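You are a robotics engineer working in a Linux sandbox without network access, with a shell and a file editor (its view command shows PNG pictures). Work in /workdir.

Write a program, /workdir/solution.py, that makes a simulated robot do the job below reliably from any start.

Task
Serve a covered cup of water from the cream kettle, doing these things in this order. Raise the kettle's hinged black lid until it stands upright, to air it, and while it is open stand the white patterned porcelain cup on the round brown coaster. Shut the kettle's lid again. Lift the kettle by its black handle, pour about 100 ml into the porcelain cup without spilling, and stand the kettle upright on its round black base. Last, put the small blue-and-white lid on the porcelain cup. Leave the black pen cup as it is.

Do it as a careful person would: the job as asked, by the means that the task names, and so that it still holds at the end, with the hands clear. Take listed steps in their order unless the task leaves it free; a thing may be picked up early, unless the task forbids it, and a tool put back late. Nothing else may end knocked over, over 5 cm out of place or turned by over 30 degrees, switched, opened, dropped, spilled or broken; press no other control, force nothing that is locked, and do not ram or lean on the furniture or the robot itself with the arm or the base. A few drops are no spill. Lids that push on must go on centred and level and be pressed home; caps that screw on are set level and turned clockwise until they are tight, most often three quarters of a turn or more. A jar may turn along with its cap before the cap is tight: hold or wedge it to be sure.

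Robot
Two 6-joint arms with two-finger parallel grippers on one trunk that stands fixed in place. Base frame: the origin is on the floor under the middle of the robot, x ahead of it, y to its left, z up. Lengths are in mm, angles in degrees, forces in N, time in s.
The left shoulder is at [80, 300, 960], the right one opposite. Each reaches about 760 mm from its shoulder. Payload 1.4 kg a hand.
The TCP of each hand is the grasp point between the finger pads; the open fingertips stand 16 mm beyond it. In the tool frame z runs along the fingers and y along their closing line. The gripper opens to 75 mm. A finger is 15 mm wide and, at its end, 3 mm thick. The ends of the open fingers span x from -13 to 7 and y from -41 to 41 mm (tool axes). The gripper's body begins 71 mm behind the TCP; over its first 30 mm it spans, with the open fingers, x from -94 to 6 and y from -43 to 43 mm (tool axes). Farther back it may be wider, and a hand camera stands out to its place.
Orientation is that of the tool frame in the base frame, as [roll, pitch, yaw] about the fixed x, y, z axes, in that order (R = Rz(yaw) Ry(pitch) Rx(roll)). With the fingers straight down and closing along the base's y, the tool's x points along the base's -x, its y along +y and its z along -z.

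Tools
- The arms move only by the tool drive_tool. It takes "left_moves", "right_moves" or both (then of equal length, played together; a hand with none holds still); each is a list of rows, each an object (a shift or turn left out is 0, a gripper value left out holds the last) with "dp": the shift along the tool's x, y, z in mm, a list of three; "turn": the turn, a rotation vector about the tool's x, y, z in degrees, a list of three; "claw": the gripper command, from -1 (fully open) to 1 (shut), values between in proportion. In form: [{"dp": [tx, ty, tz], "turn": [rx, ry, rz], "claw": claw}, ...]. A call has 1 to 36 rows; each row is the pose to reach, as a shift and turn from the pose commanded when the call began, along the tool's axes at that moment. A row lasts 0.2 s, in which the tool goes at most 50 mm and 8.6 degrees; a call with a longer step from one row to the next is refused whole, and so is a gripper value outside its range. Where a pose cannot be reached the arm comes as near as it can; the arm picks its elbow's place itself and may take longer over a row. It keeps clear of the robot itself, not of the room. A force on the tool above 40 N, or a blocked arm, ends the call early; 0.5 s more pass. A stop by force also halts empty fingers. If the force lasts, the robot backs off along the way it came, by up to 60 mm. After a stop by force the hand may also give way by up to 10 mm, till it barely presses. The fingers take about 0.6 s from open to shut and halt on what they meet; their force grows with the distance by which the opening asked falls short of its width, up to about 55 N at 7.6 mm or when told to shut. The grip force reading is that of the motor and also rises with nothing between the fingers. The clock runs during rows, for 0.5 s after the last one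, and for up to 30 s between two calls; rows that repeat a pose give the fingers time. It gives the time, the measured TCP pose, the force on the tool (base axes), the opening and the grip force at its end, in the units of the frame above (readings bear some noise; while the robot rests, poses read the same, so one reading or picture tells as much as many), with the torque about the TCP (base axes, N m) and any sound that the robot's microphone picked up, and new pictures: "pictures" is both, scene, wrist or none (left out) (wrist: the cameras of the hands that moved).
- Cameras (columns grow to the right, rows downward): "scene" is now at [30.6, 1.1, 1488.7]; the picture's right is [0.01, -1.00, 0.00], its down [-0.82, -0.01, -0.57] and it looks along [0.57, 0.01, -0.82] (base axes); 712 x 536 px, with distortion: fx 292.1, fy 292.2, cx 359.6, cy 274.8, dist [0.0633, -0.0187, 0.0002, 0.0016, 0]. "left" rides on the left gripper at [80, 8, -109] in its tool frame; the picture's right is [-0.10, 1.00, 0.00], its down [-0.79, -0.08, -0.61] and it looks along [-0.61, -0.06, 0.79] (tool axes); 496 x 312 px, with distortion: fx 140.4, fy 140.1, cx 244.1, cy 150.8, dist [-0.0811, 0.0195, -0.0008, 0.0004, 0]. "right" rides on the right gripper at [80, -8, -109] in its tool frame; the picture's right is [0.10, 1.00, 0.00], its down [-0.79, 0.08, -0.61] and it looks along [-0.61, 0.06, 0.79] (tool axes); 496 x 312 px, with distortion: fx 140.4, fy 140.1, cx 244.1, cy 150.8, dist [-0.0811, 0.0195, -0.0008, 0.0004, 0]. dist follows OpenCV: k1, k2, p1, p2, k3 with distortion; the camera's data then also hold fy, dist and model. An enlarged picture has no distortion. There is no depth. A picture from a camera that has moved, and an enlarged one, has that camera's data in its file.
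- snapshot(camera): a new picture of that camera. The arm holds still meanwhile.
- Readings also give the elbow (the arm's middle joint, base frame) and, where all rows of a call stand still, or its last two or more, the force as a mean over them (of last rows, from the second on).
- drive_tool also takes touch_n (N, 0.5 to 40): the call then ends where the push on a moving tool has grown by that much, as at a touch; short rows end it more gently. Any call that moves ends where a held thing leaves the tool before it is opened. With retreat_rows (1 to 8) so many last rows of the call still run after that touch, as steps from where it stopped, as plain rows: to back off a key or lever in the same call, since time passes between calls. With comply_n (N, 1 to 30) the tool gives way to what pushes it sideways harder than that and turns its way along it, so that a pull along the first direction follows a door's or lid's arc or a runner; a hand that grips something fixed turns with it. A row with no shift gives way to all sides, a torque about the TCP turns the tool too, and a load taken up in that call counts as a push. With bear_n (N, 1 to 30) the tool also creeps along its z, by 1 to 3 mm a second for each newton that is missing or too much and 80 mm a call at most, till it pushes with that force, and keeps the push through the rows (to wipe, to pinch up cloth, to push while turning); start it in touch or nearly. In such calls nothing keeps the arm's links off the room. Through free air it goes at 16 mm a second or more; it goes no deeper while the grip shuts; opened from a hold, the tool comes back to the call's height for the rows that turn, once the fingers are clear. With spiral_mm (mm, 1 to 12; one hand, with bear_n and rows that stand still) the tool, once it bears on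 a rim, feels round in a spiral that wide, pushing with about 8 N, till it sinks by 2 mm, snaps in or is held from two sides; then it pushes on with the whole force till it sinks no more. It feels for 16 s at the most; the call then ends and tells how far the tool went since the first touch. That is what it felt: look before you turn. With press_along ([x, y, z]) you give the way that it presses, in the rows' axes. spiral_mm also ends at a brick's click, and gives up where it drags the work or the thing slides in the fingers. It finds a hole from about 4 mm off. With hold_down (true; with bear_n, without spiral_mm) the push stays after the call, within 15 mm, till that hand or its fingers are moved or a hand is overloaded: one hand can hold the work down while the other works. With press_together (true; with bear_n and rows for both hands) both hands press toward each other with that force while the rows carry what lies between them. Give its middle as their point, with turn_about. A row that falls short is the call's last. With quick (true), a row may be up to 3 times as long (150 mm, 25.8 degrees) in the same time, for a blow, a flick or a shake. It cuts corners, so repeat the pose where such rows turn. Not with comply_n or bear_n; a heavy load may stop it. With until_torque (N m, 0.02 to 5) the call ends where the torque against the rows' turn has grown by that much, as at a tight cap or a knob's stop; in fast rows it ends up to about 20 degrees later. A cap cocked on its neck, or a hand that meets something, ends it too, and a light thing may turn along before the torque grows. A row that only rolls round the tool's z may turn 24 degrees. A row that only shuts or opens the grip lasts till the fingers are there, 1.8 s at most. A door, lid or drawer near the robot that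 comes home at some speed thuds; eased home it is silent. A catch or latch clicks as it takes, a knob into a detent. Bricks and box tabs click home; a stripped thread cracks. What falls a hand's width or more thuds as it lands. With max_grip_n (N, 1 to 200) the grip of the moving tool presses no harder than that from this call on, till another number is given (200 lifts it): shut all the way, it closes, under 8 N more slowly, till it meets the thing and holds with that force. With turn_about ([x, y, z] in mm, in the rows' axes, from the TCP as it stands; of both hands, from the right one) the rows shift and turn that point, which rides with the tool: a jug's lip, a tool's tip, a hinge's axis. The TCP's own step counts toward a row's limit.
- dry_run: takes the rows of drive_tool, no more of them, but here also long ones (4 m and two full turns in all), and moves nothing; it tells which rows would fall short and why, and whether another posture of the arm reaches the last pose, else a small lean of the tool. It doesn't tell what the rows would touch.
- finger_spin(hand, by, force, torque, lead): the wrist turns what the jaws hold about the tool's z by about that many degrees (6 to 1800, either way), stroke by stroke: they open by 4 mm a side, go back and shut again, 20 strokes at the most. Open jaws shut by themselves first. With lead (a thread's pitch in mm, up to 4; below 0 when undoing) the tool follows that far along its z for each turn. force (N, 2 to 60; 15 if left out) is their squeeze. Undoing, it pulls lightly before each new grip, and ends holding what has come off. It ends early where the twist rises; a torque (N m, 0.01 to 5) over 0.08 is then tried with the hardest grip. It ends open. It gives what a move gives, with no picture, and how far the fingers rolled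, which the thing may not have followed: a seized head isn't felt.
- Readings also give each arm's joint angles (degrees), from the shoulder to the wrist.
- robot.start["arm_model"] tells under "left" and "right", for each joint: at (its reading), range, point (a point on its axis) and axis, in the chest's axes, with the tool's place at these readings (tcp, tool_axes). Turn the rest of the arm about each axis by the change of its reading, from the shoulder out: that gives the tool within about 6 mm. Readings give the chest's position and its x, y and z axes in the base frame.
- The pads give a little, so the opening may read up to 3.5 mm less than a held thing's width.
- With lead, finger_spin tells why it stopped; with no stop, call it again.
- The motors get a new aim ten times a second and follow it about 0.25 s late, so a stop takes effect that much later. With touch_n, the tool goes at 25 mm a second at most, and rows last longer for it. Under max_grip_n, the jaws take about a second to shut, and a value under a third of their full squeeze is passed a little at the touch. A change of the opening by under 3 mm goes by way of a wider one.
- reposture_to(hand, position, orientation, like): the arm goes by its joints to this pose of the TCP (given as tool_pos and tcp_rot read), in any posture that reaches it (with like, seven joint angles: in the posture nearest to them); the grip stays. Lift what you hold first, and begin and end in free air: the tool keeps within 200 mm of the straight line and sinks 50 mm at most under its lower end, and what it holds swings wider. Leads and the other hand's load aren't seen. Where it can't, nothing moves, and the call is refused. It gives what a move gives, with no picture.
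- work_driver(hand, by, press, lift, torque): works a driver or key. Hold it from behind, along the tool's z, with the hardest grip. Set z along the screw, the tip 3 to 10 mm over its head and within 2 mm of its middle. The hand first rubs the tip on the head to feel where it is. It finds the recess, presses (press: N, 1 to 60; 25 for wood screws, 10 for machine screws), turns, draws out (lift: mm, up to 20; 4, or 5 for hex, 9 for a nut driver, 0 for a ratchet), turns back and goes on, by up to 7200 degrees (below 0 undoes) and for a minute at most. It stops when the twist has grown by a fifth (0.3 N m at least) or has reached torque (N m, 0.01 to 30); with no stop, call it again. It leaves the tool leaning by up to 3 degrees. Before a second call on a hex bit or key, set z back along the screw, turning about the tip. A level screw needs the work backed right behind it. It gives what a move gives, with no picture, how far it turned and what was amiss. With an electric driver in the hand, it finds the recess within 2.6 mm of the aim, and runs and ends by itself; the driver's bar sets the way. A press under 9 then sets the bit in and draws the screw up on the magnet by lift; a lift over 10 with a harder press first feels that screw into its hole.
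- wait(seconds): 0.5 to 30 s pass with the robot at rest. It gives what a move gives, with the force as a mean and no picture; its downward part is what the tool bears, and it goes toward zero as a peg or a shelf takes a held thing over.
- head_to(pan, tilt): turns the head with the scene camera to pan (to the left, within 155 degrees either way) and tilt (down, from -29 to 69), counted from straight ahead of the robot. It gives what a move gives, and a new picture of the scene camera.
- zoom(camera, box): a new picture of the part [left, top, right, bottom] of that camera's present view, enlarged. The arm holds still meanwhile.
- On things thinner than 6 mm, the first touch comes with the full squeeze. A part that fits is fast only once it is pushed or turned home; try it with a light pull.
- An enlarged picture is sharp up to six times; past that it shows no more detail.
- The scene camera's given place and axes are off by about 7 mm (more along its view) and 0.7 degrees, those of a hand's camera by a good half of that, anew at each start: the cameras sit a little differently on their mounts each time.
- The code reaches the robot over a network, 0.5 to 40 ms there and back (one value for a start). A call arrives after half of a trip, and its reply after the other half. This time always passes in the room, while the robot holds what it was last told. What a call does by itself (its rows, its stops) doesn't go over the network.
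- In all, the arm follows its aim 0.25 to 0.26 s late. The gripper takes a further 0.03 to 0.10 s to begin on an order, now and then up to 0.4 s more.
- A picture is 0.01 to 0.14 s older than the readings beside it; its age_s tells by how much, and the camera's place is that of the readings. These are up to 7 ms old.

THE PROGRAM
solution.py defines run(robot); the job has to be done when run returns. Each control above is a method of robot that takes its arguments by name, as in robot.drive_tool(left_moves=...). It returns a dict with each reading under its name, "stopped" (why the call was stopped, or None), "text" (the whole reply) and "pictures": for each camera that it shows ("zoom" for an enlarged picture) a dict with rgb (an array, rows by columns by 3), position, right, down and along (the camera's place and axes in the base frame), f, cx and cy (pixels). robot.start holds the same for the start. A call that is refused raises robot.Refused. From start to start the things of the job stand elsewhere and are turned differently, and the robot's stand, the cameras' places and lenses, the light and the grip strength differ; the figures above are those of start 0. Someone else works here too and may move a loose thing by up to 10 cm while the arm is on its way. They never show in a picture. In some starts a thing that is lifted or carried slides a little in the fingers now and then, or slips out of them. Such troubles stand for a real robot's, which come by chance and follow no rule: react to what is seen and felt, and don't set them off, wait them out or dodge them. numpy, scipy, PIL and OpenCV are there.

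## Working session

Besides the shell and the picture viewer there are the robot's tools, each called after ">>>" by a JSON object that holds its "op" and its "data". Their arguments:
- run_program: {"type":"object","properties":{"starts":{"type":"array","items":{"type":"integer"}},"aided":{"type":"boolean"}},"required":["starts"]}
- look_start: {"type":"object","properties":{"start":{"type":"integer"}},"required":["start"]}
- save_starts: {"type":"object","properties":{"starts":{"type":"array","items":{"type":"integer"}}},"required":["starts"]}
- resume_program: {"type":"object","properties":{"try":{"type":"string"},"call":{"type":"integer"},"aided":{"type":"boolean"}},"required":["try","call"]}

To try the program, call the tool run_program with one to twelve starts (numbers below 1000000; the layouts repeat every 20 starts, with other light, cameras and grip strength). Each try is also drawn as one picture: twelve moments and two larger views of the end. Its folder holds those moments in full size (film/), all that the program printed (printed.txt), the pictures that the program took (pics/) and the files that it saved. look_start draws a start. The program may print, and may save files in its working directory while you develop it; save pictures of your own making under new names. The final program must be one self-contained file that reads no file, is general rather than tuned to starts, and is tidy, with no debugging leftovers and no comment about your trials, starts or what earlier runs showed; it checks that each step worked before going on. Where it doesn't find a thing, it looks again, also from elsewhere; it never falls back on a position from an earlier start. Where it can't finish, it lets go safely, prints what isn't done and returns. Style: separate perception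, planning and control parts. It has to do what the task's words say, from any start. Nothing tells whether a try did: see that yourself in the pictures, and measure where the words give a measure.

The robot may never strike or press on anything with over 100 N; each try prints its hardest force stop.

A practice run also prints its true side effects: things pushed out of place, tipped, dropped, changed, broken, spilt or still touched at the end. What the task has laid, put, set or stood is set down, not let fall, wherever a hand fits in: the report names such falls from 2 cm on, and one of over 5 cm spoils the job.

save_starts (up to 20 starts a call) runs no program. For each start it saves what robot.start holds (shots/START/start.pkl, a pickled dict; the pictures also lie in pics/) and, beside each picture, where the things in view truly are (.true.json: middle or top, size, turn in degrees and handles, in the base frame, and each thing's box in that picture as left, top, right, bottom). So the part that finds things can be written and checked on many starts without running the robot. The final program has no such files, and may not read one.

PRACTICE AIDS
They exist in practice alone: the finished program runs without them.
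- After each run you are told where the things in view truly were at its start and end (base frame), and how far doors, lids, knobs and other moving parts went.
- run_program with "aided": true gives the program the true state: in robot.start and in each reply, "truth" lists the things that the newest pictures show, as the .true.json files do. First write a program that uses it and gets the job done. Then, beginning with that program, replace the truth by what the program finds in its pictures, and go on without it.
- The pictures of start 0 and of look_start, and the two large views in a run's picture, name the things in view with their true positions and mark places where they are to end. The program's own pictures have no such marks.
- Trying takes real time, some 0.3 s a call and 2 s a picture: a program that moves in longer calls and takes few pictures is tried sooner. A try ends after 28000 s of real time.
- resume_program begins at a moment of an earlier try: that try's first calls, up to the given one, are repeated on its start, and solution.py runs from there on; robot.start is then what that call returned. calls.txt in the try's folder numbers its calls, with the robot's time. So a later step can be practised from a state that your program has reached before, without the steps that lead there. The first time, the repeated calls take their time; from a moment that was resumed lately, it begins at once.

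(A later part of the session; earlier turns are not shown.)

```bash
cd /workdir; cat build.sh; wc -l src/*; cat src/b_shapes.py; cat src/d_planning.py
```

```text
#!/bin/bash
cd /workdir; cat src/*.py > solution.py
for h in "$@"; do cat dev/hook_$h.py >> solution.py; done
  193 src/a_geometry.py
  134 src/b_shapes.py
  160 src/c1_outlines.py
  217 src/c2_fitting.py
  194 src/c3_eyes.py
  334 src/d_planning.py
  193 src/e_control.py
  375 src/f_job.py
 1800 total
# ======================================================================================
# The known shapes. A thing's frame has its origin at the middle of its foot; the
# kettle's x axis points to its spout.
# ======================================================================================

DESK = 780.0
CUP_RADIUS, CUP_BORE, CUP_HEIGHT = 37.75, 33.6, 85.0
CUP_LID_HEIGHT = 32.0
COASTER_RADIUS, COASTER_HEIGHT = 63.5, 8.0
BASE_RADIUS, BASE_HEIGHT, BASE_FLOOR = 90.4, 22.0, 16.5
PEN_CUP_RADIUS, PEN_CUP_HEIGHT = 36.0, 106.0
KETTLE_RADIUS, KETTLE_WEIGHT, KETTLE_CENTRE = 78.0, 11.5, (-16, 0, 70)
LIP = np.array([77.0, 0.0, 194.0])
HINGE = np.array([-62.0, 0.0, 199.0])
KNOB = np.array([12.6, 0.0, 221.8])
TOP_BAR = np.array([-75.0, 0.0, 178.0])
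LID_OPEN = 82.0

# What each thing is to be stood on, with that support's radius and height, and how far off centre will do.
SUPPORTS = {"cup": ("coaster", COASTER_RADIUS, COASTER_HEIGHT, 18),
            "kettle": ("base", BASE_RADIUS, BASE_FLOOR, 12),
            "cup lid": ("cup", CUP_RADIUS, CUP_HEIGHT, 6)}

# Upright cylinders (x, y, radius, height) that enclose each standing thing.
POSTS = {
    "kettle": [(0, 0, 80, 90), (0, 0, 72, 165), (0, 0, 64, 204), (13, 0, 13, 228), (66, 0, 14, 196),
               (-92, 0, 14, 191), (-122, 0, 16, 182), (-50, 88, 20, 30)],
    "cup": [(0, 0, 39, CUP_HEIGHT)],
    "cup lid": [(0, 0, 40, 18), (0, 0, 10, CUP_LID_HEIGHT)],
    "coaster": [(0, 0, COASTER_RADIUS, COASTER_HEIGHT)],
    "base": [(0, 0, BASE_RADIUS, BASE_HEIGHT)],
    "pen cup": [(0, 0, 38, PEN_CUP_HEIGHT)],
}
OPEN_LID_POSTS = [(-62, 0, 40, 300), (-52, 45, 20, 300), (-52, -45, 20, 300)]


def ring(radius, height, count):
    return flat(np.arange(count) * 360 / count) * radius + height * UP


def balls(points, radius):
    return np.column_stack([points, np.broadcast_to(radius, len(points))])


def placed(pose, shape):
    return balls(pose.at(shape[:, :3]), shape[:, 3])


# Balls (x, y, z, radius) that fill whatever moves.
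BALLS = {
    "kettle": np.vstack([[(0, 0, 78, 74), (0, 0, 138, 67), (62, 0, 184, 14), (13, 0, 220, 13),
                          (-55, 92, 24, 16), (-120, 0, 60, 20), (-122, 0, 110, 18), (-115, 0, 160, 22)],
                         balls(ring(64, 14, 12), 14), balls(ring(48, 190, 10), 14)]),
    "cup": np.vstack([[(0, 0, 46, 38)], balls(ring(20, 8, 6), 8), balls(ring(30, 77, 8), 8)]),
    "cup lid": np.vstack([[(0, 0, 16, 16)], balls(ring(31, 9, 14), 9), balls(ring(19, 11, 8), 9)]),
}
FINGERS = np.array([(x, sign * y, z, r) for sign in (1, -1)
                    for x, y, z, r in ((0, 22, 8, 8), (-12, 24, -16, 18), (-32, 26, -48, 28))])
PALM = np.array([(-64, 28, -86, 34), (-64, -28, -86, 34), (-22, 28, -86, 32), (-22, -28, -86, 32),
                 (-44, 0, -122, 38), (-44, 0, -166, 42), (-88, 0, -166, 36)], float)


def camera_mount(side):
    return np.array([80.0, 8.0 * CHAINS[side].sign, -109.0])


def hand_balls(side):
    """The gripper's body and the camera on its stalk."""
    return np.vstack([PALM, balls(camera_mount(side) - np.outer((70, 52, 34, 18, 0), X), (8, 8, 8, 8, 19))])


def arm_balls(side, pose):
    """The whole arm but for its fingers. The forearm starts from the far end of a block at the elbow."""
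    chain = CHAINS[side]
    q = chain.joints(pose)
    shoulder, elbow, pitch, yaw = chain.skeleton(q)
    block = pitch - 245 * (sin(q[1] + q[2]) * flat(q[0]) + cos(q[1] + q[2]) * UP)
    parts = np.linspace(0.15, 0.85, 6)[:, None]
    return np.vstack([placed(pose, hand_balls(side)),
                      balls([shoulder, elbow, block, pitch, (pitch + yaw) / 2], [55, 60, 64, 42, 40]),
                      balls(shoulder + parts * (elbow - shoulder), 40),
                      balls(block + parts * (pitch - block), np.linspace(44, 36, 6))])


def hidden(eye, points, shape):
    """Which of the points these balls hide from the eye."""
    sight = eye - points
    offset = shape[None, :, :3] - points[:, None]
    part = np.clip(np.einsum("pbk,pk->pb", offset, sight) / (sight ** 2).sum(1)[:, None], 0, 1)
    return (norm(offset - part[..., None] * sight[:, None], axis=2) < shape[:, 3]).any(1)


def lid_pose(kettle, angle):
    """The kettle's frame, carried along with its lid when that is raised."""
    return kettle @ Pose(np.zeros(3)).turned(rot(Y, -angle), HINGE)


class Scene(NamedTuple):
    """Where the things stand, how far the kettle's lid is raised, and where the head is."""
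    things: dict
    lid_angle: float
    eye: np.ndarray

    def frame(self, name):
        return lid_pose(self.things["kettle"], self.lid_angle) if name == "kettle lid" else self.things[name]

    def having(self, name, pose):
        return self._replace(things={**self.things, name: pose})

    def without(self, name):
        return self._replace(things={other: pose for other, pose in self.things.items() if other != name})

    def shifted(self, shift):
        return self._replace(things={name: pose.shifted(shift) for name, pose in self.things.items()})

    def under(self, point, name):
        """What the named thing would rest on at this point; None is the desk."""
        support, radius, _, _ = SUPPORTS[name]
        return support if support in self.things and apart(point, self.things[support].p) < radius else None

    def seat(self, name):
        """Where the named thing's foot belongs."""
        support, _, height, _ = SUPPORTS[name]
        return self.things[support].p + height * UP

    def seated(self, name):
        """Whether the head sees the thing at its seat. It judges directions better than distances."""
        support, _, _, tolerance = SUPPORTS[name]
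        if name not in self.things or support not in self.things:
            return False
        sight, seat = self.things[name].p - self.eye, self.seat(name) - self.eye
        return norm(sight * seat[2] / sight[2] - seat) < tolerance and abs(sight[2] - seat[2]) < 20


# ======================================================================================
# Planning
# ======================================================================================

PARKED = {side: Pose(np.array([240.0, 390.0 * chain.sign, 1030.0]), tool_axes(20 * chain.sign, 70))
          for side, chain in CHAINS.items()}
LOOKOUTS = {side: Pose(np.array([500.0, 340.0 * chain.sign, 1100.0]), tool_axes(-40 * chain.sign, 45))
            for side, chain in CHAINS.items()}
TRUNK = (0, 0, 130, 2000)
LOW_CARRY, KETTLE_CARRY = (20, 35, 60, 110, 135), (46, 75, 125)  # heights to choose from

# An option is (margin, cost, plan). To hand over is to stand the kettle down for the other arm to take it on.
NO_WAY, HAND_OVER = (-100, 0, None), (30, 25, None)


class Room:
    """What one arm has to keep clear of."""

    def __init__(self, scene, side, target=None, held=None):
        self.side, self.chain, self.held = side, CHAINS[side], held
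        self.wrist_sag = 18 if held == "kettle" else 0  # degrees of the joint's range that the load takes up
        other = PARKED[other_side(side)].p
        posts = [(TRUNK, None), ((other[0] - 20, other[1], 100, 2000), None)]
        for name, pose in scene.things.items():
            raised = OPEN_LID_POSTS if name == "kettle" and scene.lid_angle > 10 else []
            for x, y, radius, height in POSTS[name] + raised if name != held else []:
                centre = pose.at([x, y, height])
                posts.append(((centre[0], centre[1], radius, centre[2]), name))
        self.posts = np.array([post for post, _ in posts], float)
        self.others = self.posts[[name is None or name != target for _, name in posts]]

    @staticmethod
    def gap(shape, posts):
        across = apart(shape[:, None], posts[None]) - posts[:, 2]
        above = shape[:, 2:3] - posts[:, 3]
        gaps = np.where((across > 0) & (above > 0), np.hypot(across, above), np.maximum(across, above))
        return (gaps - shape[:, 3:]).min(initial=np.inf)

    def margin(self, hand, load=None):
        """The least room (mm) to the arm's limits and to the things around; load is the held thing's pose."""
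        joints, reach = self.chain.solve(hand)
        reach = min(reach, 8 * (joints[3] - self.chain.LOW[3] - self.wrist_sag))
        if reach < 0:
            return reach - 100
        body = arm_balls(self.side, hand)
        tips = np.vstack([placed(hand, FINGERS)] + ([placed(load, BALLS[self.held])] if load else []))
        return min(3 + reach / 1.5, (body[:, 2] - body[:, 3]).min() - DESK,
                   self.gap(body[body[:, 0] > 170], self.posts), self.gap(tips, self.others))

    def least(self, poses, hand_for=None):
        """The least margin at these poses: of the hand or, with hand_for, of the thing that it holds."""
        least = np.inf
        for pose in poses:
            least = min(least, self.margin(hand_for(pose), pose) if hand_for else self.margin(pose))
            if least < 0:
                break
        return least


def merit(option):
    """The margin counts up to 30 mm, its first half twice, and the cost is taken off."""
    return min(option[0], 30) + min(option[0] - 15, 0) - option[1]


def first_of(options):
    """The option with the most merit among those that leave some room."""
    return max((option for option in options if option[0] > 3), key=merit, default=NO_WAY)


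def best(options, what):
    option = first_of(options)
    if option is NO_WAY:
        raise Trouble(f"there is no way to {what}")
    return option[2]


def free_way(room, start, end):
    """A way for the empty hand, even in the joints, with a high stop if need be."""
    def through(stops):
        way = []
        for a, b in zip(stops, stops[1:]):
            qa, qb = room.chain.joints(a), room.chain.joints(b)
            count = int(max(a.gap(b)[0] / 30, abs(qb - qa).max() / 5)) + 1
            way += [room.chain.pose(qa + (qb - qa) * (i + 1) / count) for i in range(count)]
        return way

    def raised(pose, rise, pull):
        return pose.shifted(rise * UP - pull * flat(bearing_of(pose.p - room.chain.root)))

    wanted = min(30, room.margin(start), room.margin(end)) - 3
    found = []
    for rise, pull in sorted(product((0, 60, 130, 200), (0, 70, 140)), key=sum):
        high = [raised(start, rise, pull), raised(end, rise, pull)]
        for stops in [high[:1], high[1:], high] if rise + pull else [[]]:
            if all(room.chain.room(stop) > 0 for stop in stops):
                way = through([start] + stops + [end])
                found.append((room.least(way), way))
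                if found[-1][0] >= wanted:
                    return way
    return max(found, key=lambda option: option[0])[1]


def carry_way(room, name, start, end, hand_for):
    """Poses of a held thing from start to end: upright, as low as may be, and round what is in the way."""
    across, heights = flat(bearing_of(end.p - start.p) + 90), KETTLE_CARRY if name == "kettle" else LOW_CARRY
    swerves, options = (0, 40, -40, 80, -80, 130, -130, 200, -200), []
    for cost, height, first, second in sorted((h / 4 + (abs(a) + abs(b) + abs(a - b)) / 80, h, a, b)
                                              for h, a, b in product(heights, swerves, swerves)):
        if merit(first_of(options)) > 30 - cost:
            break
        a, b = (pose.shifted((max(DESK + height, start.p[2], end.p[2]) - pose.p[2]) * UP) for pose in (start, end))
        bends = [a.towards(b, 0.25).shifted(first * across), a.towards(b, 0.75).shifted(second * across)]
        stops = [start, a, *bends, b, end]
        if name == "kettle":
            cost += max(overreach(room.side, stop) - overreach(room.side, end) for stop in stops[2:]) / 3
        options.append((room.least(subdivide(stops[1:-1], 30, 10), hand_for), cost, stops))
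    return best(options, f"carry the {name}")


def overreach(side, kettle):
    """How much farther out the kettle is than the shoulder can raise it with ease."""
    return max(0, apart(kettle.p, CHAINS[side].root) - 670)


def lift_goal(room, name, start, hand_for):
    """Where a thing is first lifted to. From afar the kettle is drawn in as well, as far as there is room."""
    if name != "kettle":
        return start.shifted(LOW_CARRY[0] * UP)
    inward = overreach(room.side, start) * flat(bearing_of(room.chain.root - start.p))
    part = next((part for part in (1, 0.7, 0.4) if room.least([start.shifted(part * inward)], hand_for) > 10), 0)
    return start.shifted(part * inward + KETTLE_CARRY[0] * UP)


class Grasp(NamedTuple):
    side: str
    grip: Pose  # the hand in the thing's frame
    approach: np.ndarray  # from there to where the hand waits, in the hand's frame
    target: str
    turn: np.ndarray = np.eye(3)  # that a round thing is to have where it is set down

    def is_like(self, other):
        return (self.side, self.target) == (other.side, other.target) and self.grip.gap(other.grip)[1] < 9

    def at(self, thing):
        return thing @ self.grip

    def before(self, thing):
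        return self.at(thing) @ Pose(self.approach)


def within_reach(grasp, planned, seen):
    """The hand at the grasp on the thing as it is seen; turned as seen too, as far as the arm allows."""
    aligned = grasp.at(seen)
    plain = Pose(aligned.p, grasp.at(planned).R)
    hands = [aligned.towards(plain, part) for part in (0, 0.5, 1)]
    hands += [plain.turned(rot(unit(np.cross(plain.R[:, 2], UP)), rise), plain.p) for rise in (3, 6)]
    return max(hands, key=lambda hand: min(CHAINS[grasp.side].room(hand), 8))


def knob_grasps(scene):
    """Take the knob of the kettle's lid from the side, so that the hand mostly rolls with the lid."""
    kettle, options = scene.things["kettle"], []
    for side, hand, slant, pitch in product(SIDES, (1, -1), range(-30, 31, 5), (2, 6, 15)):
        room = Room(scene._replace(lid_angle=0), side, "kettle")
        grip = Pose(KNOB + (pitch / 5 - 3) * UP, tool_axes(-hand * (90 - slant), pitch)).backed(4)
        grasp = Grasp(side, grip, 15 * grip.R[2] - 60 * UP, "kettle lid")
        lids = [lid_pose(kettle, angle) for angle in (0, 30, 60, LID_OPEN + 3)]
        margin = room.least([grasp.at(lid) for lid in lids] + [grasp.before(lid) for lid in lids[::3]])
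        cost = abs(slant) / 5 + pitch / 5 + max(strain(side, grasp.at(lid)) for lid in lids[::3])
        options.append((margin, cost, grasp))
    return options


def strain(side, hand):
    """A cost for a bent wrist and a long reach."""
    joints, room = CHAINS[side].solve(hand)
    return abs(joints[4]) / 20 + apart(hand.p, CHAINS[side].root) / 200 + max(0, 25 - room)


def transfer_grasps(scene, name, grips, approach):
    """Grasps that take a round thing to its seat; it may be turned about the upright on the way."""
    thing, goal, options = Pose(scene.things[name].p), scene.seat(name), []
    for side in SIDES:
        pick, place = Room(scene, side, name), Room(scene, side, scene.under(goal, name), name)
        root = CHAINS[side].root
        for grip, cost in grips:
            def choose(room, point):
                choices = []
                for turn in range(-45, 46, 15):
                    R = rot(UP, bearing_of(point - root) + turn)
                    hand = Pose(point, R) @ grip
                    margin = room.least([hand, hand @ Pose(approach(grip)), hand.shifted(45 * UP)])
                    choices.append((min(margin, 30) - abs(turn) / 10, margin, R))
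                return max(choices, key=lambda choice: choice[0])
            first, last = choose(pick, thing.p), choose(place, goal)
            grasp = Grasp(side, Pose(np.zeros(3), first[2]) @ grip, approach(grip), name, last[2] @ first[2].T)
            margin = min(first[1], last[1])
            cost += min(margin, 30) - min(first[0], last[0]) + strain(side, grasp.at(thing))
            options.append((margin, cost, grasp))
    return options


def cup_grasps(scene):
    """Pinch the cup's wall at its rim, since the cup is wider than the gripper opens."""
    grips = []
    for pitch, hand in product((25, 30, 35, 42, 50, 60), (1, -1)):
        depth = min(6, pitch / 2 - 12)
        point = np.array([0, hand * (CUP_RADIUS + CUP_BORE) / 2, CUP_HEIGHT - depth])
        grips.append((Pose(point, tool_axes(0, pitch)), (60 - pitch) / 3))
    return transfer_grasps(scene, "cup", grips, lambda grip: 35 * grip.R[2] - 35 * UP)


def cup_lid_grasps(scene):
    """Take the cup's lid by its knob with the fingertips."""
    grips = []
    for pitch in (35, 45, 55, 68):
        R = tool_axes(0, pitch)
        grips.append((Pose(CUP_LID_HEIGHT * UP - R @ [-3, 0, 6], R), (68 - pitch) / 4))
    return transfer_grasps(scene, "cup lid", grips, lambda grip: 15 * grip.R[2] - 30 * UP)


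class Pour(NamedTuple):
    """A way to tip the kettle over a cup. While it is tipped, it swings round the cup on to its bearing."""
    cup: Pose
    bearing: float
    swing: float = 0.0
    lookout: Pose = None  # where the free hand watches from if the head can't

    def at(self, tilt):
        """The kettle's pose: the lip nears the cup as the foot comes up behind."""
        bearing = self.bearing + np.interp(tilt, (0, 60), (self.swing, 0))
        R = rot(UP, bearing) @ rot(Y, tilt)
        lip = self.cup.p - np.interp(tilt, (0, 30, 60, 72), (75, 62, 26, 16)) * flat(bearing)
        lip[2] = max(self.cup.p[2] + CUP_HEIGHT + 26, DESK + 52 + LIP[2] * cos(tilt))
        return Pose(lip - R @ LIP, R)


def pourer_balls(side, hand, kettle):
    return np.vstack([arm_balls(side, hand), placed(hand, FINGERS), placed(kettle, BALLS["kettle"])])


def commanded_balls(side, hand, kettle):
    """The robot keeps its arms apart by their commands, and the command of a laden arm lies well above it."""
    chain, q = CHAINS[side], CHAINS[side].joints(hand)
    command = chain.pose(q + 1.1 * chain.sag(q, KETTLE_WEIGHT, hand.inverse().at(kettle.at(KETTLE_CENTRE))))
    return np.vstack([arm_balls(side, command), placed(command, FINGERS)])


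def view_into_cup(eye, cup, shape):
    """How much of the cup's far wall is seen past these balls, from 0 to 1."""
    wall = cup.p + CUP_BORE * flat(bearing_of(cup.p - eye) + np.arange(-50, 51, 10)) + 45 * UP
    return 1 - hidden(eye, wall, shape + (0, 0, 0, 6)).mean()


def pour_options(scene, side, hand_for):
    room, cup = Room(scene, side, "cup", "kettle"), scene.things["cup"]
    for bearing in range(-180, 180, 10):
        pours = [Pour(cup, bearing, swing) for swing in range(-45, 46, 15)]
        tipped = room.least(map(pours[0].at, (84, 60, 94)), hand_for)
        if tipped > 3:
            kettle = pours[0].at(84)
            blind = max(0, 0.7 - view_into_cup(scene.eye, cup, pourer_balls(side, hand_for(kettle), kettle)))
            cost = 12 * blind + 2 * strain(side, hand_for(kettle))
            yield first_of((min(tipped, room.least(map(pour.at, (0, 15, 30, 45)), hand_for)),
                            cost + abs(pour.swing) / 8, pour) for pour in pours)


def stand_options(scene, side, hand_for):
    room = Room(scene, side, "base", "kettle")
    for bearing in range(-180, 180, 10):
        kettle = Pose(scene.seat("kettle"), rot(UP, bearing))
        hand = hand_for(kettle)
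        margin = min(room.least([kettle, kettle.shifted(45 * UP)], hand_for), room.margin(hand.backed(85)))
        yield margin, strain(side, hand) - min(room.chain.room(hand), 70) / 10, kettle


def lookout_options(scene, side, screen, taken):
    """Poses from which the free hand's camera looks into the cup, past the balls in screen and clear of those taken."""
    room, cup = Room(scene, side), scene.things["cup"]
    axes = np.array([tool_axes(bearing_of(cup.p - room.chain.root) + turn, pitch, roll) for turn, pitch, roll
                     in product(range(-60, 61, 20), range(10, 80, 15), range(-100, 101, 20))])
    for bearing, slope, distance in product(range(0, 360, 10), (48, 54), (230, 280, 340)):
        sight = -cos(slope) * flat(bearing) - sin(slope) * UP
        eye = cup.p + CUP_HEIGHT * UP - distance * sight
        view = view_into_cup(eye, cup, screen)
        x, y, z = (sight @ axes).T
        for R in axes[(view > 0.7) & (-0.35 * z < x) & (x < -0.05 * z) & (abs(y) < z)]:
            hand = Pose(eye - R @ camera_mount(side), R)
            margin = room.margin(hand)
            if margin > 3:
                shape = np.vstack([arm_balls(side, hand), placed(hand, FINGERS)])
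                gap = (cdist(shape[:, :3], taken[:, :3]) - shape[:, 3:] - taken[:, 3]).min()
                yield min(margin, gap - 20), distance / 30 + 8 * abs(sight @ R[:, 1]) + 20 * (1 - view), hand


def watched(scene, side, hand_for, option):
    """This option to pour, with the free hand to watch the cup where the kettle screens it from the head."""
    margin, cost, pour = option
    poses = [pour.at(tilt) for tilt in (84, 70, 55, 40, 20, 0)]
    screen = pourer_balls(side, hand_for(poses[0]), poses[0])
    if view_into_cup(scene.eye, pour.cup, screen) > 0.6:
        return option
    taken = np.vstack([shape(side, hand_for(pose), pose)
                       for pose, shape in product(poses, (pourer_balls, commanded_balls))])
    room, price, lookout = first_of(lookout_options(scene.having("kettle", poses[-1]), other_side(side), screen, taken))
    return min(margin, room), cost + price, pour._replace(lookout=lookout)


def best_pour(scene, side, hand_for):
    chosen = NO_WAY
    for option in sorted(pour_options(scene, side, hand_for), key=merit, reverse=True):
        if merit(option) > merit(chosen):
            chosen = first_of([chosen, watched(scene, side, hand_for, option)])
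    return chosen


def handle_grasps(scene, pour):
    """Take the handle's top bar from the side, one finger under it, so that nothing hangs on friction."""
    kettle, options = scene.things["kettle"], []
    for side, hand, slant in product(SIDES, (1, -1), (2, 12)):
        grip = Pose(TOP_BAR, tool_axes(-hand * (90 - slant), 0, hand * 90)).backed(slant / 3 - 1.5)
        grasp = Grasp(side, grip, -85 * UP, "kettle")
        margin = Room(scene, side, "kettle").least([grasp.at(kettle), grasp.before(kettle)])
        if margin < 0:
            continue
        cost = slant / 2 + strain(side, grasp.at(kettle)) + 2 * max(0, overreach(side, kettle) - 75)
        stand = first_of(stand_options(scene, side, grasp.at)) if "base" in scene.things else NO_WAY
        later = [best_pour(scene, side, grasp.at), first_of([stand, HAND_OVER])] if pour else [stand]
        for room, price, _ in later:
            margin, cost = min(margin, room), cost + price
        options.append((margin, cost, grasp))
    return options
```

```bash
cd /workdir; cat src/e_control.py; cat src/f_job.py
```

```text
# ======================================================================================
# Control
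# ======================================================================================

class Link:
    """The robot's calls, with the latest readings kept."""

    def __init__(self, robot):
        self.robot, self.reading = robot, robot.start

    def call(self, name, **arguments):
        try:
            reply = getattr(self.robot, name)(**arguments)
        except self.robot.Refused as refusal:
            raise Trouble(f"{name} was refused: {refusal}") from None
        if "left_tool_pos" in reply:
            self.reading = reply
        return reply

    def hand(self, side):
        angles = self.reading[side + "_tcp_rot"]
        return Pose(np.array(self.reading[side + "_tool_pos"], float),
                    Rotation.from_euler("xyz", angles, degrees=True).as_matrix())

    def width(self, side):
        return self.reading[side + "_width"]


class Arm:
    """One arm. Its joints are springs with friction, so each command leads its goal by both."""

    FRICTION = np.array([0.18, 0.6, 0.38, 0.38, 0.2, 0.28])  # degrees of lead that keep a joint sliding
    BINDING = np.array([0, 0.14, 0.09, 0.05, 0.05, 0.05])  # more of that for each degree of sag
    SHOULDER_LEAD = 9.3  # degrees; with more lag than this the arm counts as blocked

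    def __init__(self, link, side):
        self.link, self.side, self.chain = link, side, CHAINS[side]
        self.goal = self.sent = self.pose
        self.sense, self.trim = np.zeros(6), np.zeros(6)
        self.weight, self.centre = 0.0, np.zeros(3)

    @property
    def pose(self):
        return self.link.hand(self.side)

    @property
    def joints(self):
        return self.chain.joints(self.pose)

    @property
    def width(self):
        return self.link.width(self.side)

    @property
    def laden(self):
        return self.weight > 5

    def sag(self, q):
        return self.chain.sag(q, self.weight, self.centre)

    def friction(self, q):
        return self.FRICTION + self.BINDING * abs(self.sag(q))

    def lead(self, q):
        return self.sag(q) + self.sense * self.friction(q)

    def reachable(self, goal):
        near = self.chain.nearest(goal)
        if self.chain.room(near) < -1 or near.gap(goal)[0] > 15:
            raise Trouble(f"the {self.side} arm does not reach")
        return near

    def aim(self, goal):
        """The command that takes the hand on to this goal."""
        goal = self.reachable(goal)
        q = self.chain.joints(goal)
        self.sense = np.clip(self.sense + 4 * (q - self.chain.joints(self.goal)) / self.FRICTION, -1, 1)
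        self.goal = goal
        return self.command(q + self.lead(q) + self.trim)

    def command(self, q):
        if self.laden:
            q = q + max(0, self.joints[1] - q[1] - self.SHOULDER_LEAD) * np.array([0, 1, 0, -1, 0, 0])
        low = np.maximum(self.chain.LOW + 0.3, [-999, -999, self.chain.BEND + 4, -999, -999, -999])
        return self.chain.pose(np.clip(q, low, self.chain.HIGH - 0.3))

    def jump(self, command):
        """Go by the joints. Unlike rows, this allows for the sag under a heavy load."""
        reply = self.link.call("reposture_to", hand=self.side, position=command.p.tolist(),
                               orientation=Rotation.from_matrix(command.R).as_euler("xyz", degrees=True).tolist())
        self.sent = command
        self.check(reply)

    def rows(self, commands, claw=None, **options):
        commands = subdivide([self.sent] + commands, 45, 8)
        for first in range(0, len(commands), 36):
            part = [self.sent.inverse() @ command for command in commands[first:first + 36]]
            moves = [{"dp": row.p.tolist(), "turn": turn_of(row.R).tolist()} for row in part]
            if claw is not None:
                moves = [dict(move, claw=claw) for move in moves]
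            reply = self.link.call("drive_tool", **{self.side + "_moves": moves}, **options)
            self.sent = (self.sent @ part[-1]).squared()
            self.check(reply)

    def check(self, reply):
        if reply["stopped"] or "out of reach" in reply["text"]:
            self.goal = self.sent = self.pose
            self.sense, self.trim = np.zeros(6), np.zeros(6)
            raise Trouble(reply["stopped"] or f"the {self.side} arm fell short")

    def send(self, commands):
        if self.laden:
            for command in commands:
                self.jump(command)
        else:
            self.rows(commands)

    def follow(self, way):
        """Along these poses, easing out at the end."""
        before = ([self.goal] + way)[-2]
        way = way[:-1] + [before.towards(way[-1], part) for part in (0.55, 0.85, 1)]
        self.send([self.aim(pose) for pose in way])

    def move(self, *stops, step=20, turn=5):
        self.follow(subdivide([self.goal, *stops], step, turn))

    def step(self, goal, learn=True):
        """One short step under load, in parts where the shoulder can't keep up or the arm would swing.

        From the joints that slid it learns what the load model misses."""
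        goal, part = self.reachable(goal), 0
        while part < 1:
            before, change = self.joints, self.chain.joints(goal) - self.chain.joints(self.goal)
            spare = np.clip(self.SHOULDER_LEAD - before[1] + self.chain.joints(self.sent)[1], 0.4, 3)
            part = 1 / np.ceil(max(1, -change[1] / spare, change[1] / 2.6, abs(change[2]) / 5.5))
            self.jump(self.aim(self.goal.towards(goal, part)))
            sliding = (self.joints - before) * self.sense > 0.12
            missed = self.chain.joints(self.sent) - self.joints - self.lead(self.joints) - self.trim
            self.trim = self.trim + 0.3 * learn * sliding * missed

    def settle(self):
        """Nudge the joints till the hand reads what it should, as nearly as their sticking and slipping allows."""
        goal, last = self.chain.joints(self.goal), np.inf
        for allowed in np.linspace(1.8, 3.0, 5) + self.laden:
            distance, angle = self.pose.gap(self.goal)
            if distance < allowed and angle < allowed / 2.5:
                break
            q, sent = self.joints, self.chain.joints(self.sent)
            push = np.sign(goal - q) * (abs(goal - q) > 0.12)
            sense, stuck = np.where(push != 0, push, self.sense), abs(q - last) < 0.08
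            nudge = abs(push) * (goal - q) + (0.8 * (sense - self.sense) + 0.3 * stuck * push) * self.friction(goal)
            self.sense, last = sense, q
            self.send([self.command(sent + part * nudge) for part in ((1,) if self.laden else (0.5, 1, 1))])
        if self.weight:
            self.trim = self.chain.joints(self.sent) - self.joints - self.lead(self.joints)

    def reach(self, *stops, **options):
        self.move(*stops, **options)
        self.settle()

    def bear(self, weight, centre=None, sink=0.0):
        """Take up a load, or hand it back to its support, without moving it."""
        self.centre = self.centre if centre is None else centre
        start, trim, goal = self.weight, self.trim, self.goal
        count = int(abs(weight - start) / 3) + 1
        for part in np.arange(1, count + 1) / count:
            self.weight, self.trim = start + part * (weight - start), (1 - part) * trim
            self.jump(self.aim(goal.shifted(-part * sink * UP)))

    def relax(self):
        """Rest where the hand is now."""
        self.goal, self.weight = self.pose, 0.0
        self.sense, self.trim = np.zeros(6), np.zeros(6)
        self.jump(self.goal)

    def rest(self):
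        """Give the arm and the fingers time to come to rest."""
        for _ in range(4):
            width = self.width
            self.link.call("wait", seconds=0.5)
            if abs(self.width - width) < 0.5:
                break

    def open(self, width):
        self.rows([self.sent] * 2, claw=1 - 2 * width / 75)

    def shut(self, force):
        """With no lead left in the joints, lest the hand creep on."""
        self.sense = np.zeros(6)
        self.rows([self.pose])
        self.rows([self.sent] * 2, claw=1.0, max_grip_n=force)


# ======================================================================================
# The job
# ======================================================================================

class Handling(NamedTuple):
    opening: float
    release: float  # the opening to let go with; a finger that rests on the thing drags it along
    force: float
    widths: tuple  # the least and the most that the gripper reads with a sound hold
    weight: float
    centre: tuple  # of the weight, in the thing's frame


HANDLING = {
    "kettle lid": Handling(48, 48, 12, (10, 30), 0.0, (0, 0, 0)),
    "cup": Handling(40, 22, 25, (2.5, 14), 2.2, (0, 0, 40)),
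    "kettle": Handling(46, 46, 200, (15, 44), KETTLE_WEIGHT, KETTLE_CENTRE),
    "cup lid": Handling(44, 32, 20, (8, 22), 0.8, (0, 0, 10)),
}
PORTION, ENOUGH = 100.0, 88.0  # ml
STEP_TIME = 0.85  # s from one look at the water to the next


class Hold:
    """A thing in a hand. It ties the hand's readings to where the head sees the thing."""

    def __init__(self, arm, name, grip):
        self.arm, self.name, self.grip, self.width = arm, name, grip, arm.width
        self.shift, self.twist = np.zeros(3), np.eye(3)

    def corrected(self, hand):
        return Pose(hand.p + self.shift, self.twist @ hand.R)

    def thing_at(self, hand):
        return self.corrected(hand) @ self.grip.inverse()

    def hand_for(self, thing):
        hand = thing @ self.grip
        return Pose(hand.p - self.shift, self.twist.T @ hand.R)

    @property
    def pose(self):
        return self.thing_at(self.arm.pose)

    def seen_at(self, thing):
        hand, read = thing @ self.grip, self.arm.pose
        self.shift, self.twist = hand.p - read.p, hand.R @ read.R.T

    def slid_to(self, thing):
        """Like seen_at, but a change of the thing's slant, or a jump, is put down to the grip."""
        grip = (thing.inverse() @ self.corrected(self.arm.pose)).squared()
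        self.grip = grip if norm(grip.p - self.grip.p) > 16 else Pose(self.grip.p, grip.R)
        self.seen_at(thing)

    def leaning(self, thing):
        """This upright pose, tipped over the front of its foot by what the wrist can't make up for."""
        poses = [thing.turned(rot(thing.R[:, 1], lean), thing.at(KETTLE_RADIUS * X)) for lean in range(0, 61, 3)]
        return next((pose for pose in poses if abs(self.arm.chain.joints(self.hand_for(pose))[5]) < 108), thing)

    def is_jolted(self):
        return abs(self.arm.width - self.width) > 0.8

    def is_sound(self):
        least, most = HANDLING[self.name].widths
        return least < self.arm.width < most

    def check(self):
        self.arm.rest()
        self.width = self.arm.width
        if not self.is_sound():
            raise Trouble(f"the {self.name} is not in the fingers, which are {self.width:.0f} mm apart")


class Step(NamedTuple):
    what: str
    needs: tuple
    act: Callable
    done: Callable


class Job:
    TRIES = 6

    def __init__(self, robot):
        self.link = Link(robot)
        self.arms = {side: Arm(self.link, side) for side in SIDES}
        self.eyes = Eyes(self.link)
        self.scene = self.grasp = self.hold = self.origin = None
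        self.aired, self.served, self.tried = False, 0.0, []
        self.steps = [
            Step("raise the kettle's lid", ("kettle",), lambda: self.swing_lid(LID_OPEN + 3),
                 lambda: self.aired or self.scene.lid_angle > 74),
            Step("stand the cup on the coaster", ("cup", "coaster"), lambda: self.transfer(cup_grasps),
                 lambda: self.scene.seated("cup")),
            Step("shut the kettle's lid", ("kettle",), lambda: self.swing_lid(-1),
                 lambda: self.aired and self.scene.lid_angle < 4),
            Step("pour the water", ("kettle", "cup"), self.serve, lambda: self.served > ENOUGH),
            Step("stand the kettle on its base", ("kettle", "base"), self.serve, lambda: self.scene.seated("kettle")),
            Step("put the lid on the cup", ("cup lid", "cup"), lambda: self.transfer(cup_lid_grasps),
                 lambda: self.scene.seated("cup lid"))]

    def do(self):
        """Work on the first step that the cameras don't show to be done, till there is none."""
        tries, left = Counter(), self.steps
        try:
            self.get_ready()
            while left := self.steps_left():
                tries[left[0].what] += 1
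                if tries[left[0].what] > self.TRIES:
                    raise Trouble(f"{self.TRIES} tries to {left[0].what} failed")
                self.attempt(left[0])
        except Trouble as trouble:
            print(f"Stopped, because {trouble}. Not done: {'; '.join(step.what for step in left)}.")
        else:
            print(f"Done: the covered cup holds about {self.served:.0f} ml.")

    def steps_left(self):
        self.aired = self.aired or (self.scene.lid_angle > 74 and self.scene.seated("cup"))
        return [step for step in self.steps if not step.done()]

    def attempt(self, step):
        try:
            for name in step.needs:
                self.look_for(name)
            step.act()
            self.tried.clear()
        except Trouble as trouble:
            print(f"While trying to {step.what}: {trouble}.")
        self.put_back()
        self.withdraw()
        self.scene = self.eyes.survey(self.scene)

    def get_ready(self):
        for side, arm in self.arms.items():
            raised, sure = arm.goal.shifted(100 * UP), False
            for stop in (raised, raised.towards(PARKED[side], 0.5), PARKED[side]):
                arm.move(stop, step=30)
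                sure = sure or self.eyes.calibrate(side)
        self.scene = self.eyes.first_survey()

    def look_for(self, name):
        """Make sure that a thing's place is known: what the head misses, a hand seeks from the side."""
        for side in SIDES:
            if name not in self.scene.things:
                self.travel(side, LOOKOUTS[side])
                self.scene = self.eyes.search_aside(side, name, self.scene)
                self.travel(side, PARKED[side])
        if name not in self.scene.things:
            raise Trouble(f"the {name} is not to be seen")

    def has_moved(self, name):
        """Look at a thing again, and tell whether it has left its place."""
        found = self.eyes.find(name, self.scene_now()).things.get(name)
        if found is None:
            raise Trouble(f"the {name} is not to be seen")
        moved = name not in self.scene.things or apart(found.p, self.scene.things[name].p) > 12
        if moved:
            self.scene = self.scene.having(name, found)
        return moved

    def scene_now(self):
        return self.scene.having(self.hold.name, self.hold.pose) if self.hold else self.scene

    # ---- taking, carrying and letting go

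    def travel(self, side, goal):
        """Move an empty hand."""
        self.arms[side].follow(free_way(Room(self.scene_now(), side), self.arms[side].goal, goal))

    def park(self, side):
        if self.arms[side].goal.gap(PARKED[side])[0] > 30:
            self.travel(side, PARKED[side])

    def take(self, options):
        """Close in on a thing under the hand's camera and grip it, by a grasp unlike those tried in vain."""
        grasp = best([(margin, cost + 10 * sum(map(grasp.is_like, self.tried)), grasp)
                      for margin, cost, grasp in options], "take hold")
        arm, name, handling = self.arms[grasp.side], grasp.target, HANDLING[grasp.target]
        whole = "kettle" if name == "kettle lid" else name
        arm.open(handling.opening)
        self.travel(grasp.side, grasp.before(self.scene.frame(name)))
        if self.has_moved(whole):
            raise Trouble(f"the {whole} has been moved")
        self.grasp, self.origin, seen = grasp, self.scene.frame(name), self.scene
        self.tried.append(grasp)
        for part, leeway in ((0.6, 36), (0.25, 12), (0.0, 9)):
            pose = self.eyes.close_up(grasp.side, whole, seen.things[whole], leeway, seen.lid_angle)
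            seen = seen.having(whole, pose)
            arm.reach(within_reach(grasp, self.origin, seen.frame(name)) @ Pose(part * grasp.approach))
        arm.shut(handling.force)
        hold = Hold(arm, name, seen.frame(name).inverse() @ arm.goal)
        hold.check()
        hold.seen_at(self.origin)
        return hold

    def pick_up(self, options):
        hold = self.hold = self.take(options)
        handling, room = HANDLING[hold.name], Room(self.scene, hold.arm.side, held=hold.name)
        hold.arm.bear(handling.weight, hold.grip.inverse().at(handling.centre))
        self.convey([lift_goal(room, hold.name, self.origin, hold.hand_for)], step=12)
        self.observe()

    def observe(self):
        """See how the held thing lies in the fingers, and where that puts it."""
        hold = self.hold
        pried = hold.arm.width > hold.width + 2
        hold.check()
        if hold.name == "kettle":
            guesses = [hold.pose @ hold.grip @ grip.inverse() for grip in slipped_grips(hold.name, hold.grip)]
            hold.slid_to(self.eyes.follow(hold.name, guesses, self.scene) or hold.pose)
            if pried:
                raise Trouble("the kettle has slipped in the fingers")
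        else:
            hold.grip = self.eyes.grip(hold.arm.side, hold.name, hold.grip) or hold.grip
            hold.seen_at(self.eyes.follow(hold.name, [hold.pose], self.scene) or hold.pose)

    def align(self):
        """Observe, and place a small thing by the support that its own hand's camera sees below it."""
        self.observe()
        hold, support = self.hold, self.scene.under(self.hold.pose.p, self.hold.name)
        if support and hold.name != "kettle":
            held, below = hold.arm.pose @ hold.grip.inverse(), self.scene.things[support]
            guess = held @ hold.pose.inverse() @ below
            with suppress(Trouble):
                seen = self.eyes.close_up(hold.arm.side, support, guess, 21, others={hold.name: held})
                hold.seen_at(below @ seen.inverse() @ held)

    def convey(self, stops, step=24, turn=5):
        """Take the held thing through these poses; a heavy one step by step, with an eye on it."""
        hold, arm, count = self.hold, self.hold.arm, 0
        if arm.laden:
            while stops:
                way, count = subdivide([hold.thing_at(arm.goal), stops[0]], step, turn), count + 1
                arm.step(hold.hand_for(way[0]))
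                stops = stops[len(way) == 1:]
                if hold.is_jolted() or count % 4 == 0:
                    self.observe()
        else:
            arm.follow([hold.hand_for(pose) for pose in subdivide([hold.thing_at(arm.goal), *stops], step, turn)])
            hold.check()

    def carry(self, end):
        hold = self.hold
        room = Room(self.scene, hold.arm.side, held=hold.name)
        self.convey(carry_way(room, hold.name, hold.pose, end, hold.hand_for)[1:])

    def set_down(self, goal):
        """From a little above the goal. What has to come down leaning is rocked on to its foot in a loose grip."""
        hold, arm = self.hold, self.hold.arm
        for height in (14, 8):
            self.align()
            landing = hold.leaning(goal)
            self.convey([landing.shifted(height * UP)], step=8)
            arm.settle()
        for pose in subdivide([landing.shifted(8 * UP), landing.shifted(-4 * UP)], 5, 4):
            arm.step(hold.hand_for(pose), learn=False)
        arm.bear(0.0, sink=10 * arm.laden)
        self.scene, self.hold = self.scene.having(hold.name, goal), None
        if landing.gap(goal)[1] > 1:
            arm.shut(6)
            arm.move(arm.goal.shifted(hold.hand_for(goal).p - hold.hand_for(landing).p), step=6)

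    def put_on_support(self, choose_turn):
        """Carry the held thing over its support, which may be moved meanwhile, and set it down there."""
        name = self.hold.name
        support = SUPPORTS[name][0]
        self.has_moved(support)
        for _ in range(4):
            turn = choose_turn()
            self.carry(Pose(self.scene.seat(name) + 28 * UP, turn))
            self.observe()
            if not self.has_moved(support):
                return self.set_down(Pose(self.scene.seat(name), turn))
        raise Trouble(f"the {support} does not stay in place")

    def put_back(self):
        """Return whatever is still held to where it was taken from, or else stand it down where it is."""
        for home in (True, True, True, False, False):
            if self.hold and self.hold.is_sound():
                try:
                    with suppress(Trouble):
                        self.park(other_side(self.hold.arm.side))
                    self.observe()
                    here = self.hold.pose.upright()
                    goal = self.origin if home else Pose(np.append(here.p[:2], DESK), here.R)
                    self.convey([self.hold.leaning(here)])
                    self.carry(self.hold.leaning(goal).shifted(28 * UP))
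                    self.set_down(goal)
                except Trouble as trouble:
                    print(f"While putting the {self.hold.name} back: {trouble}.")
        self.hold = None

    def withdraw(self):
        """Open, back away and park."""
        if self.grasp:
            arm, grasp, self.grasp = self.arms[self.grasp.side], self.grasp, None
            with suppress(Trouble):
                arm.relax()
            arm.open(max(arm.width, HANDLING[grasp.target].release))
            with suppress(Trouble):
                arm.move(arm.goal @ Pose(grasp.approach), step=15)
        for side in 2 * SIDES:
            with suppress(Trouble):
                self.park(side)

    # ---- the steps

    def swing_lid(self, angle):
        hold = self.take(knob_grasps(self.scene))
        kettle = self.scene.things["kettle"]
        angles = np.linspace(self.scene.lid_angle, angle, 22)[1:]
        hold.arm.follow([hold.hand_for(lid_pose(kettle, now)) for now in angles])
        hold.arm.settle()
        self.scene = self.scene._replace(lid_angle=angle)

    def transfer(self, grasps_in):
        """Move a small thing on to its support."""
        self.pick_up(grasps_in(self.scene))
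        self.put_on_support(lambda: self.grasp.turn)

    def serve(self):
        """Lift the kettle, pour what the cup lacks, and stand the kettle on its base."""
        self.pick_up(handle_grasps(self.scene, self.served <= ENOUGH))
        side, hand_for = self.hold.arm.side, self.hold.hand_for
        if self.served <= ENOUGH:
            self.fill(best([best_pour(self.scene, side, hand_for)], "pour"))
        self.put_on_support(lambda: best(stand_options(self.scene, side, hand_for), "reach the base with this arm").R)

    def fill(self, pour):
        free = other_side(self.hold.arm.side)
        self.carry(pour.at(0))
        if pour.lookout:
            self.travel(free, pour.lookout)
        self.observe()
        if self.has_moved("cup"):
            raise Trouble("the cup has been moved")
        camera, cup = (free, self.eyes.close_up(free, "cup", pour.cup, 60)) if pour.lookout else ("scene", pour.cup)

        def gauge():
            return self.eyes.water(camera, cup, self.scene_now().things)

        self.served = gauge()
        try:
            self.convey([pour.at(tilt) for tilt in (15, 30, 45, 60, 68)])
            self.observe()
            self.convey([pour.at(72)])
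            self.hold.arm.settle()
            self.meter(gauge, pour, 72)
        finally:
            tilt = angle_between(self.hold.pose.R[:, 2], UP)
            self.convey([pour.at(back) for back in (60, 45, 30) if back <= tilt])
        self.convey([pour.at(15), pour.at(0)])
        self.park(free)

    def meter(self, gauge, pour, tilt):
        """Tip the kettle ever more slowly as the cup fills, allowing for the water that is on its way."""
        while tilt < 90:
            before, self.served = self.served, gauge()
            flow = np.clip(self.served - before, 6, 24)  # in the time of one step
            lack = PORTION - self.served - flow / 2
            if lack > flow:
                tilt += np.clip(lack / 40, 0.2, 1)
            else:
                time.sleep(STEP_TIME * max(lack, 0) / flow)
                self.convey([pour.at(tilt - 8), pour.at(68)])
                self.served = gauge()
                if self.served > ENOUGH:
                    return
                tilt -= 2
            self.convey([pour.at(tilt)])
        raise Trouble("no more water is seen to reach the cup")


def run(robot):
    Job(robot).do()
```

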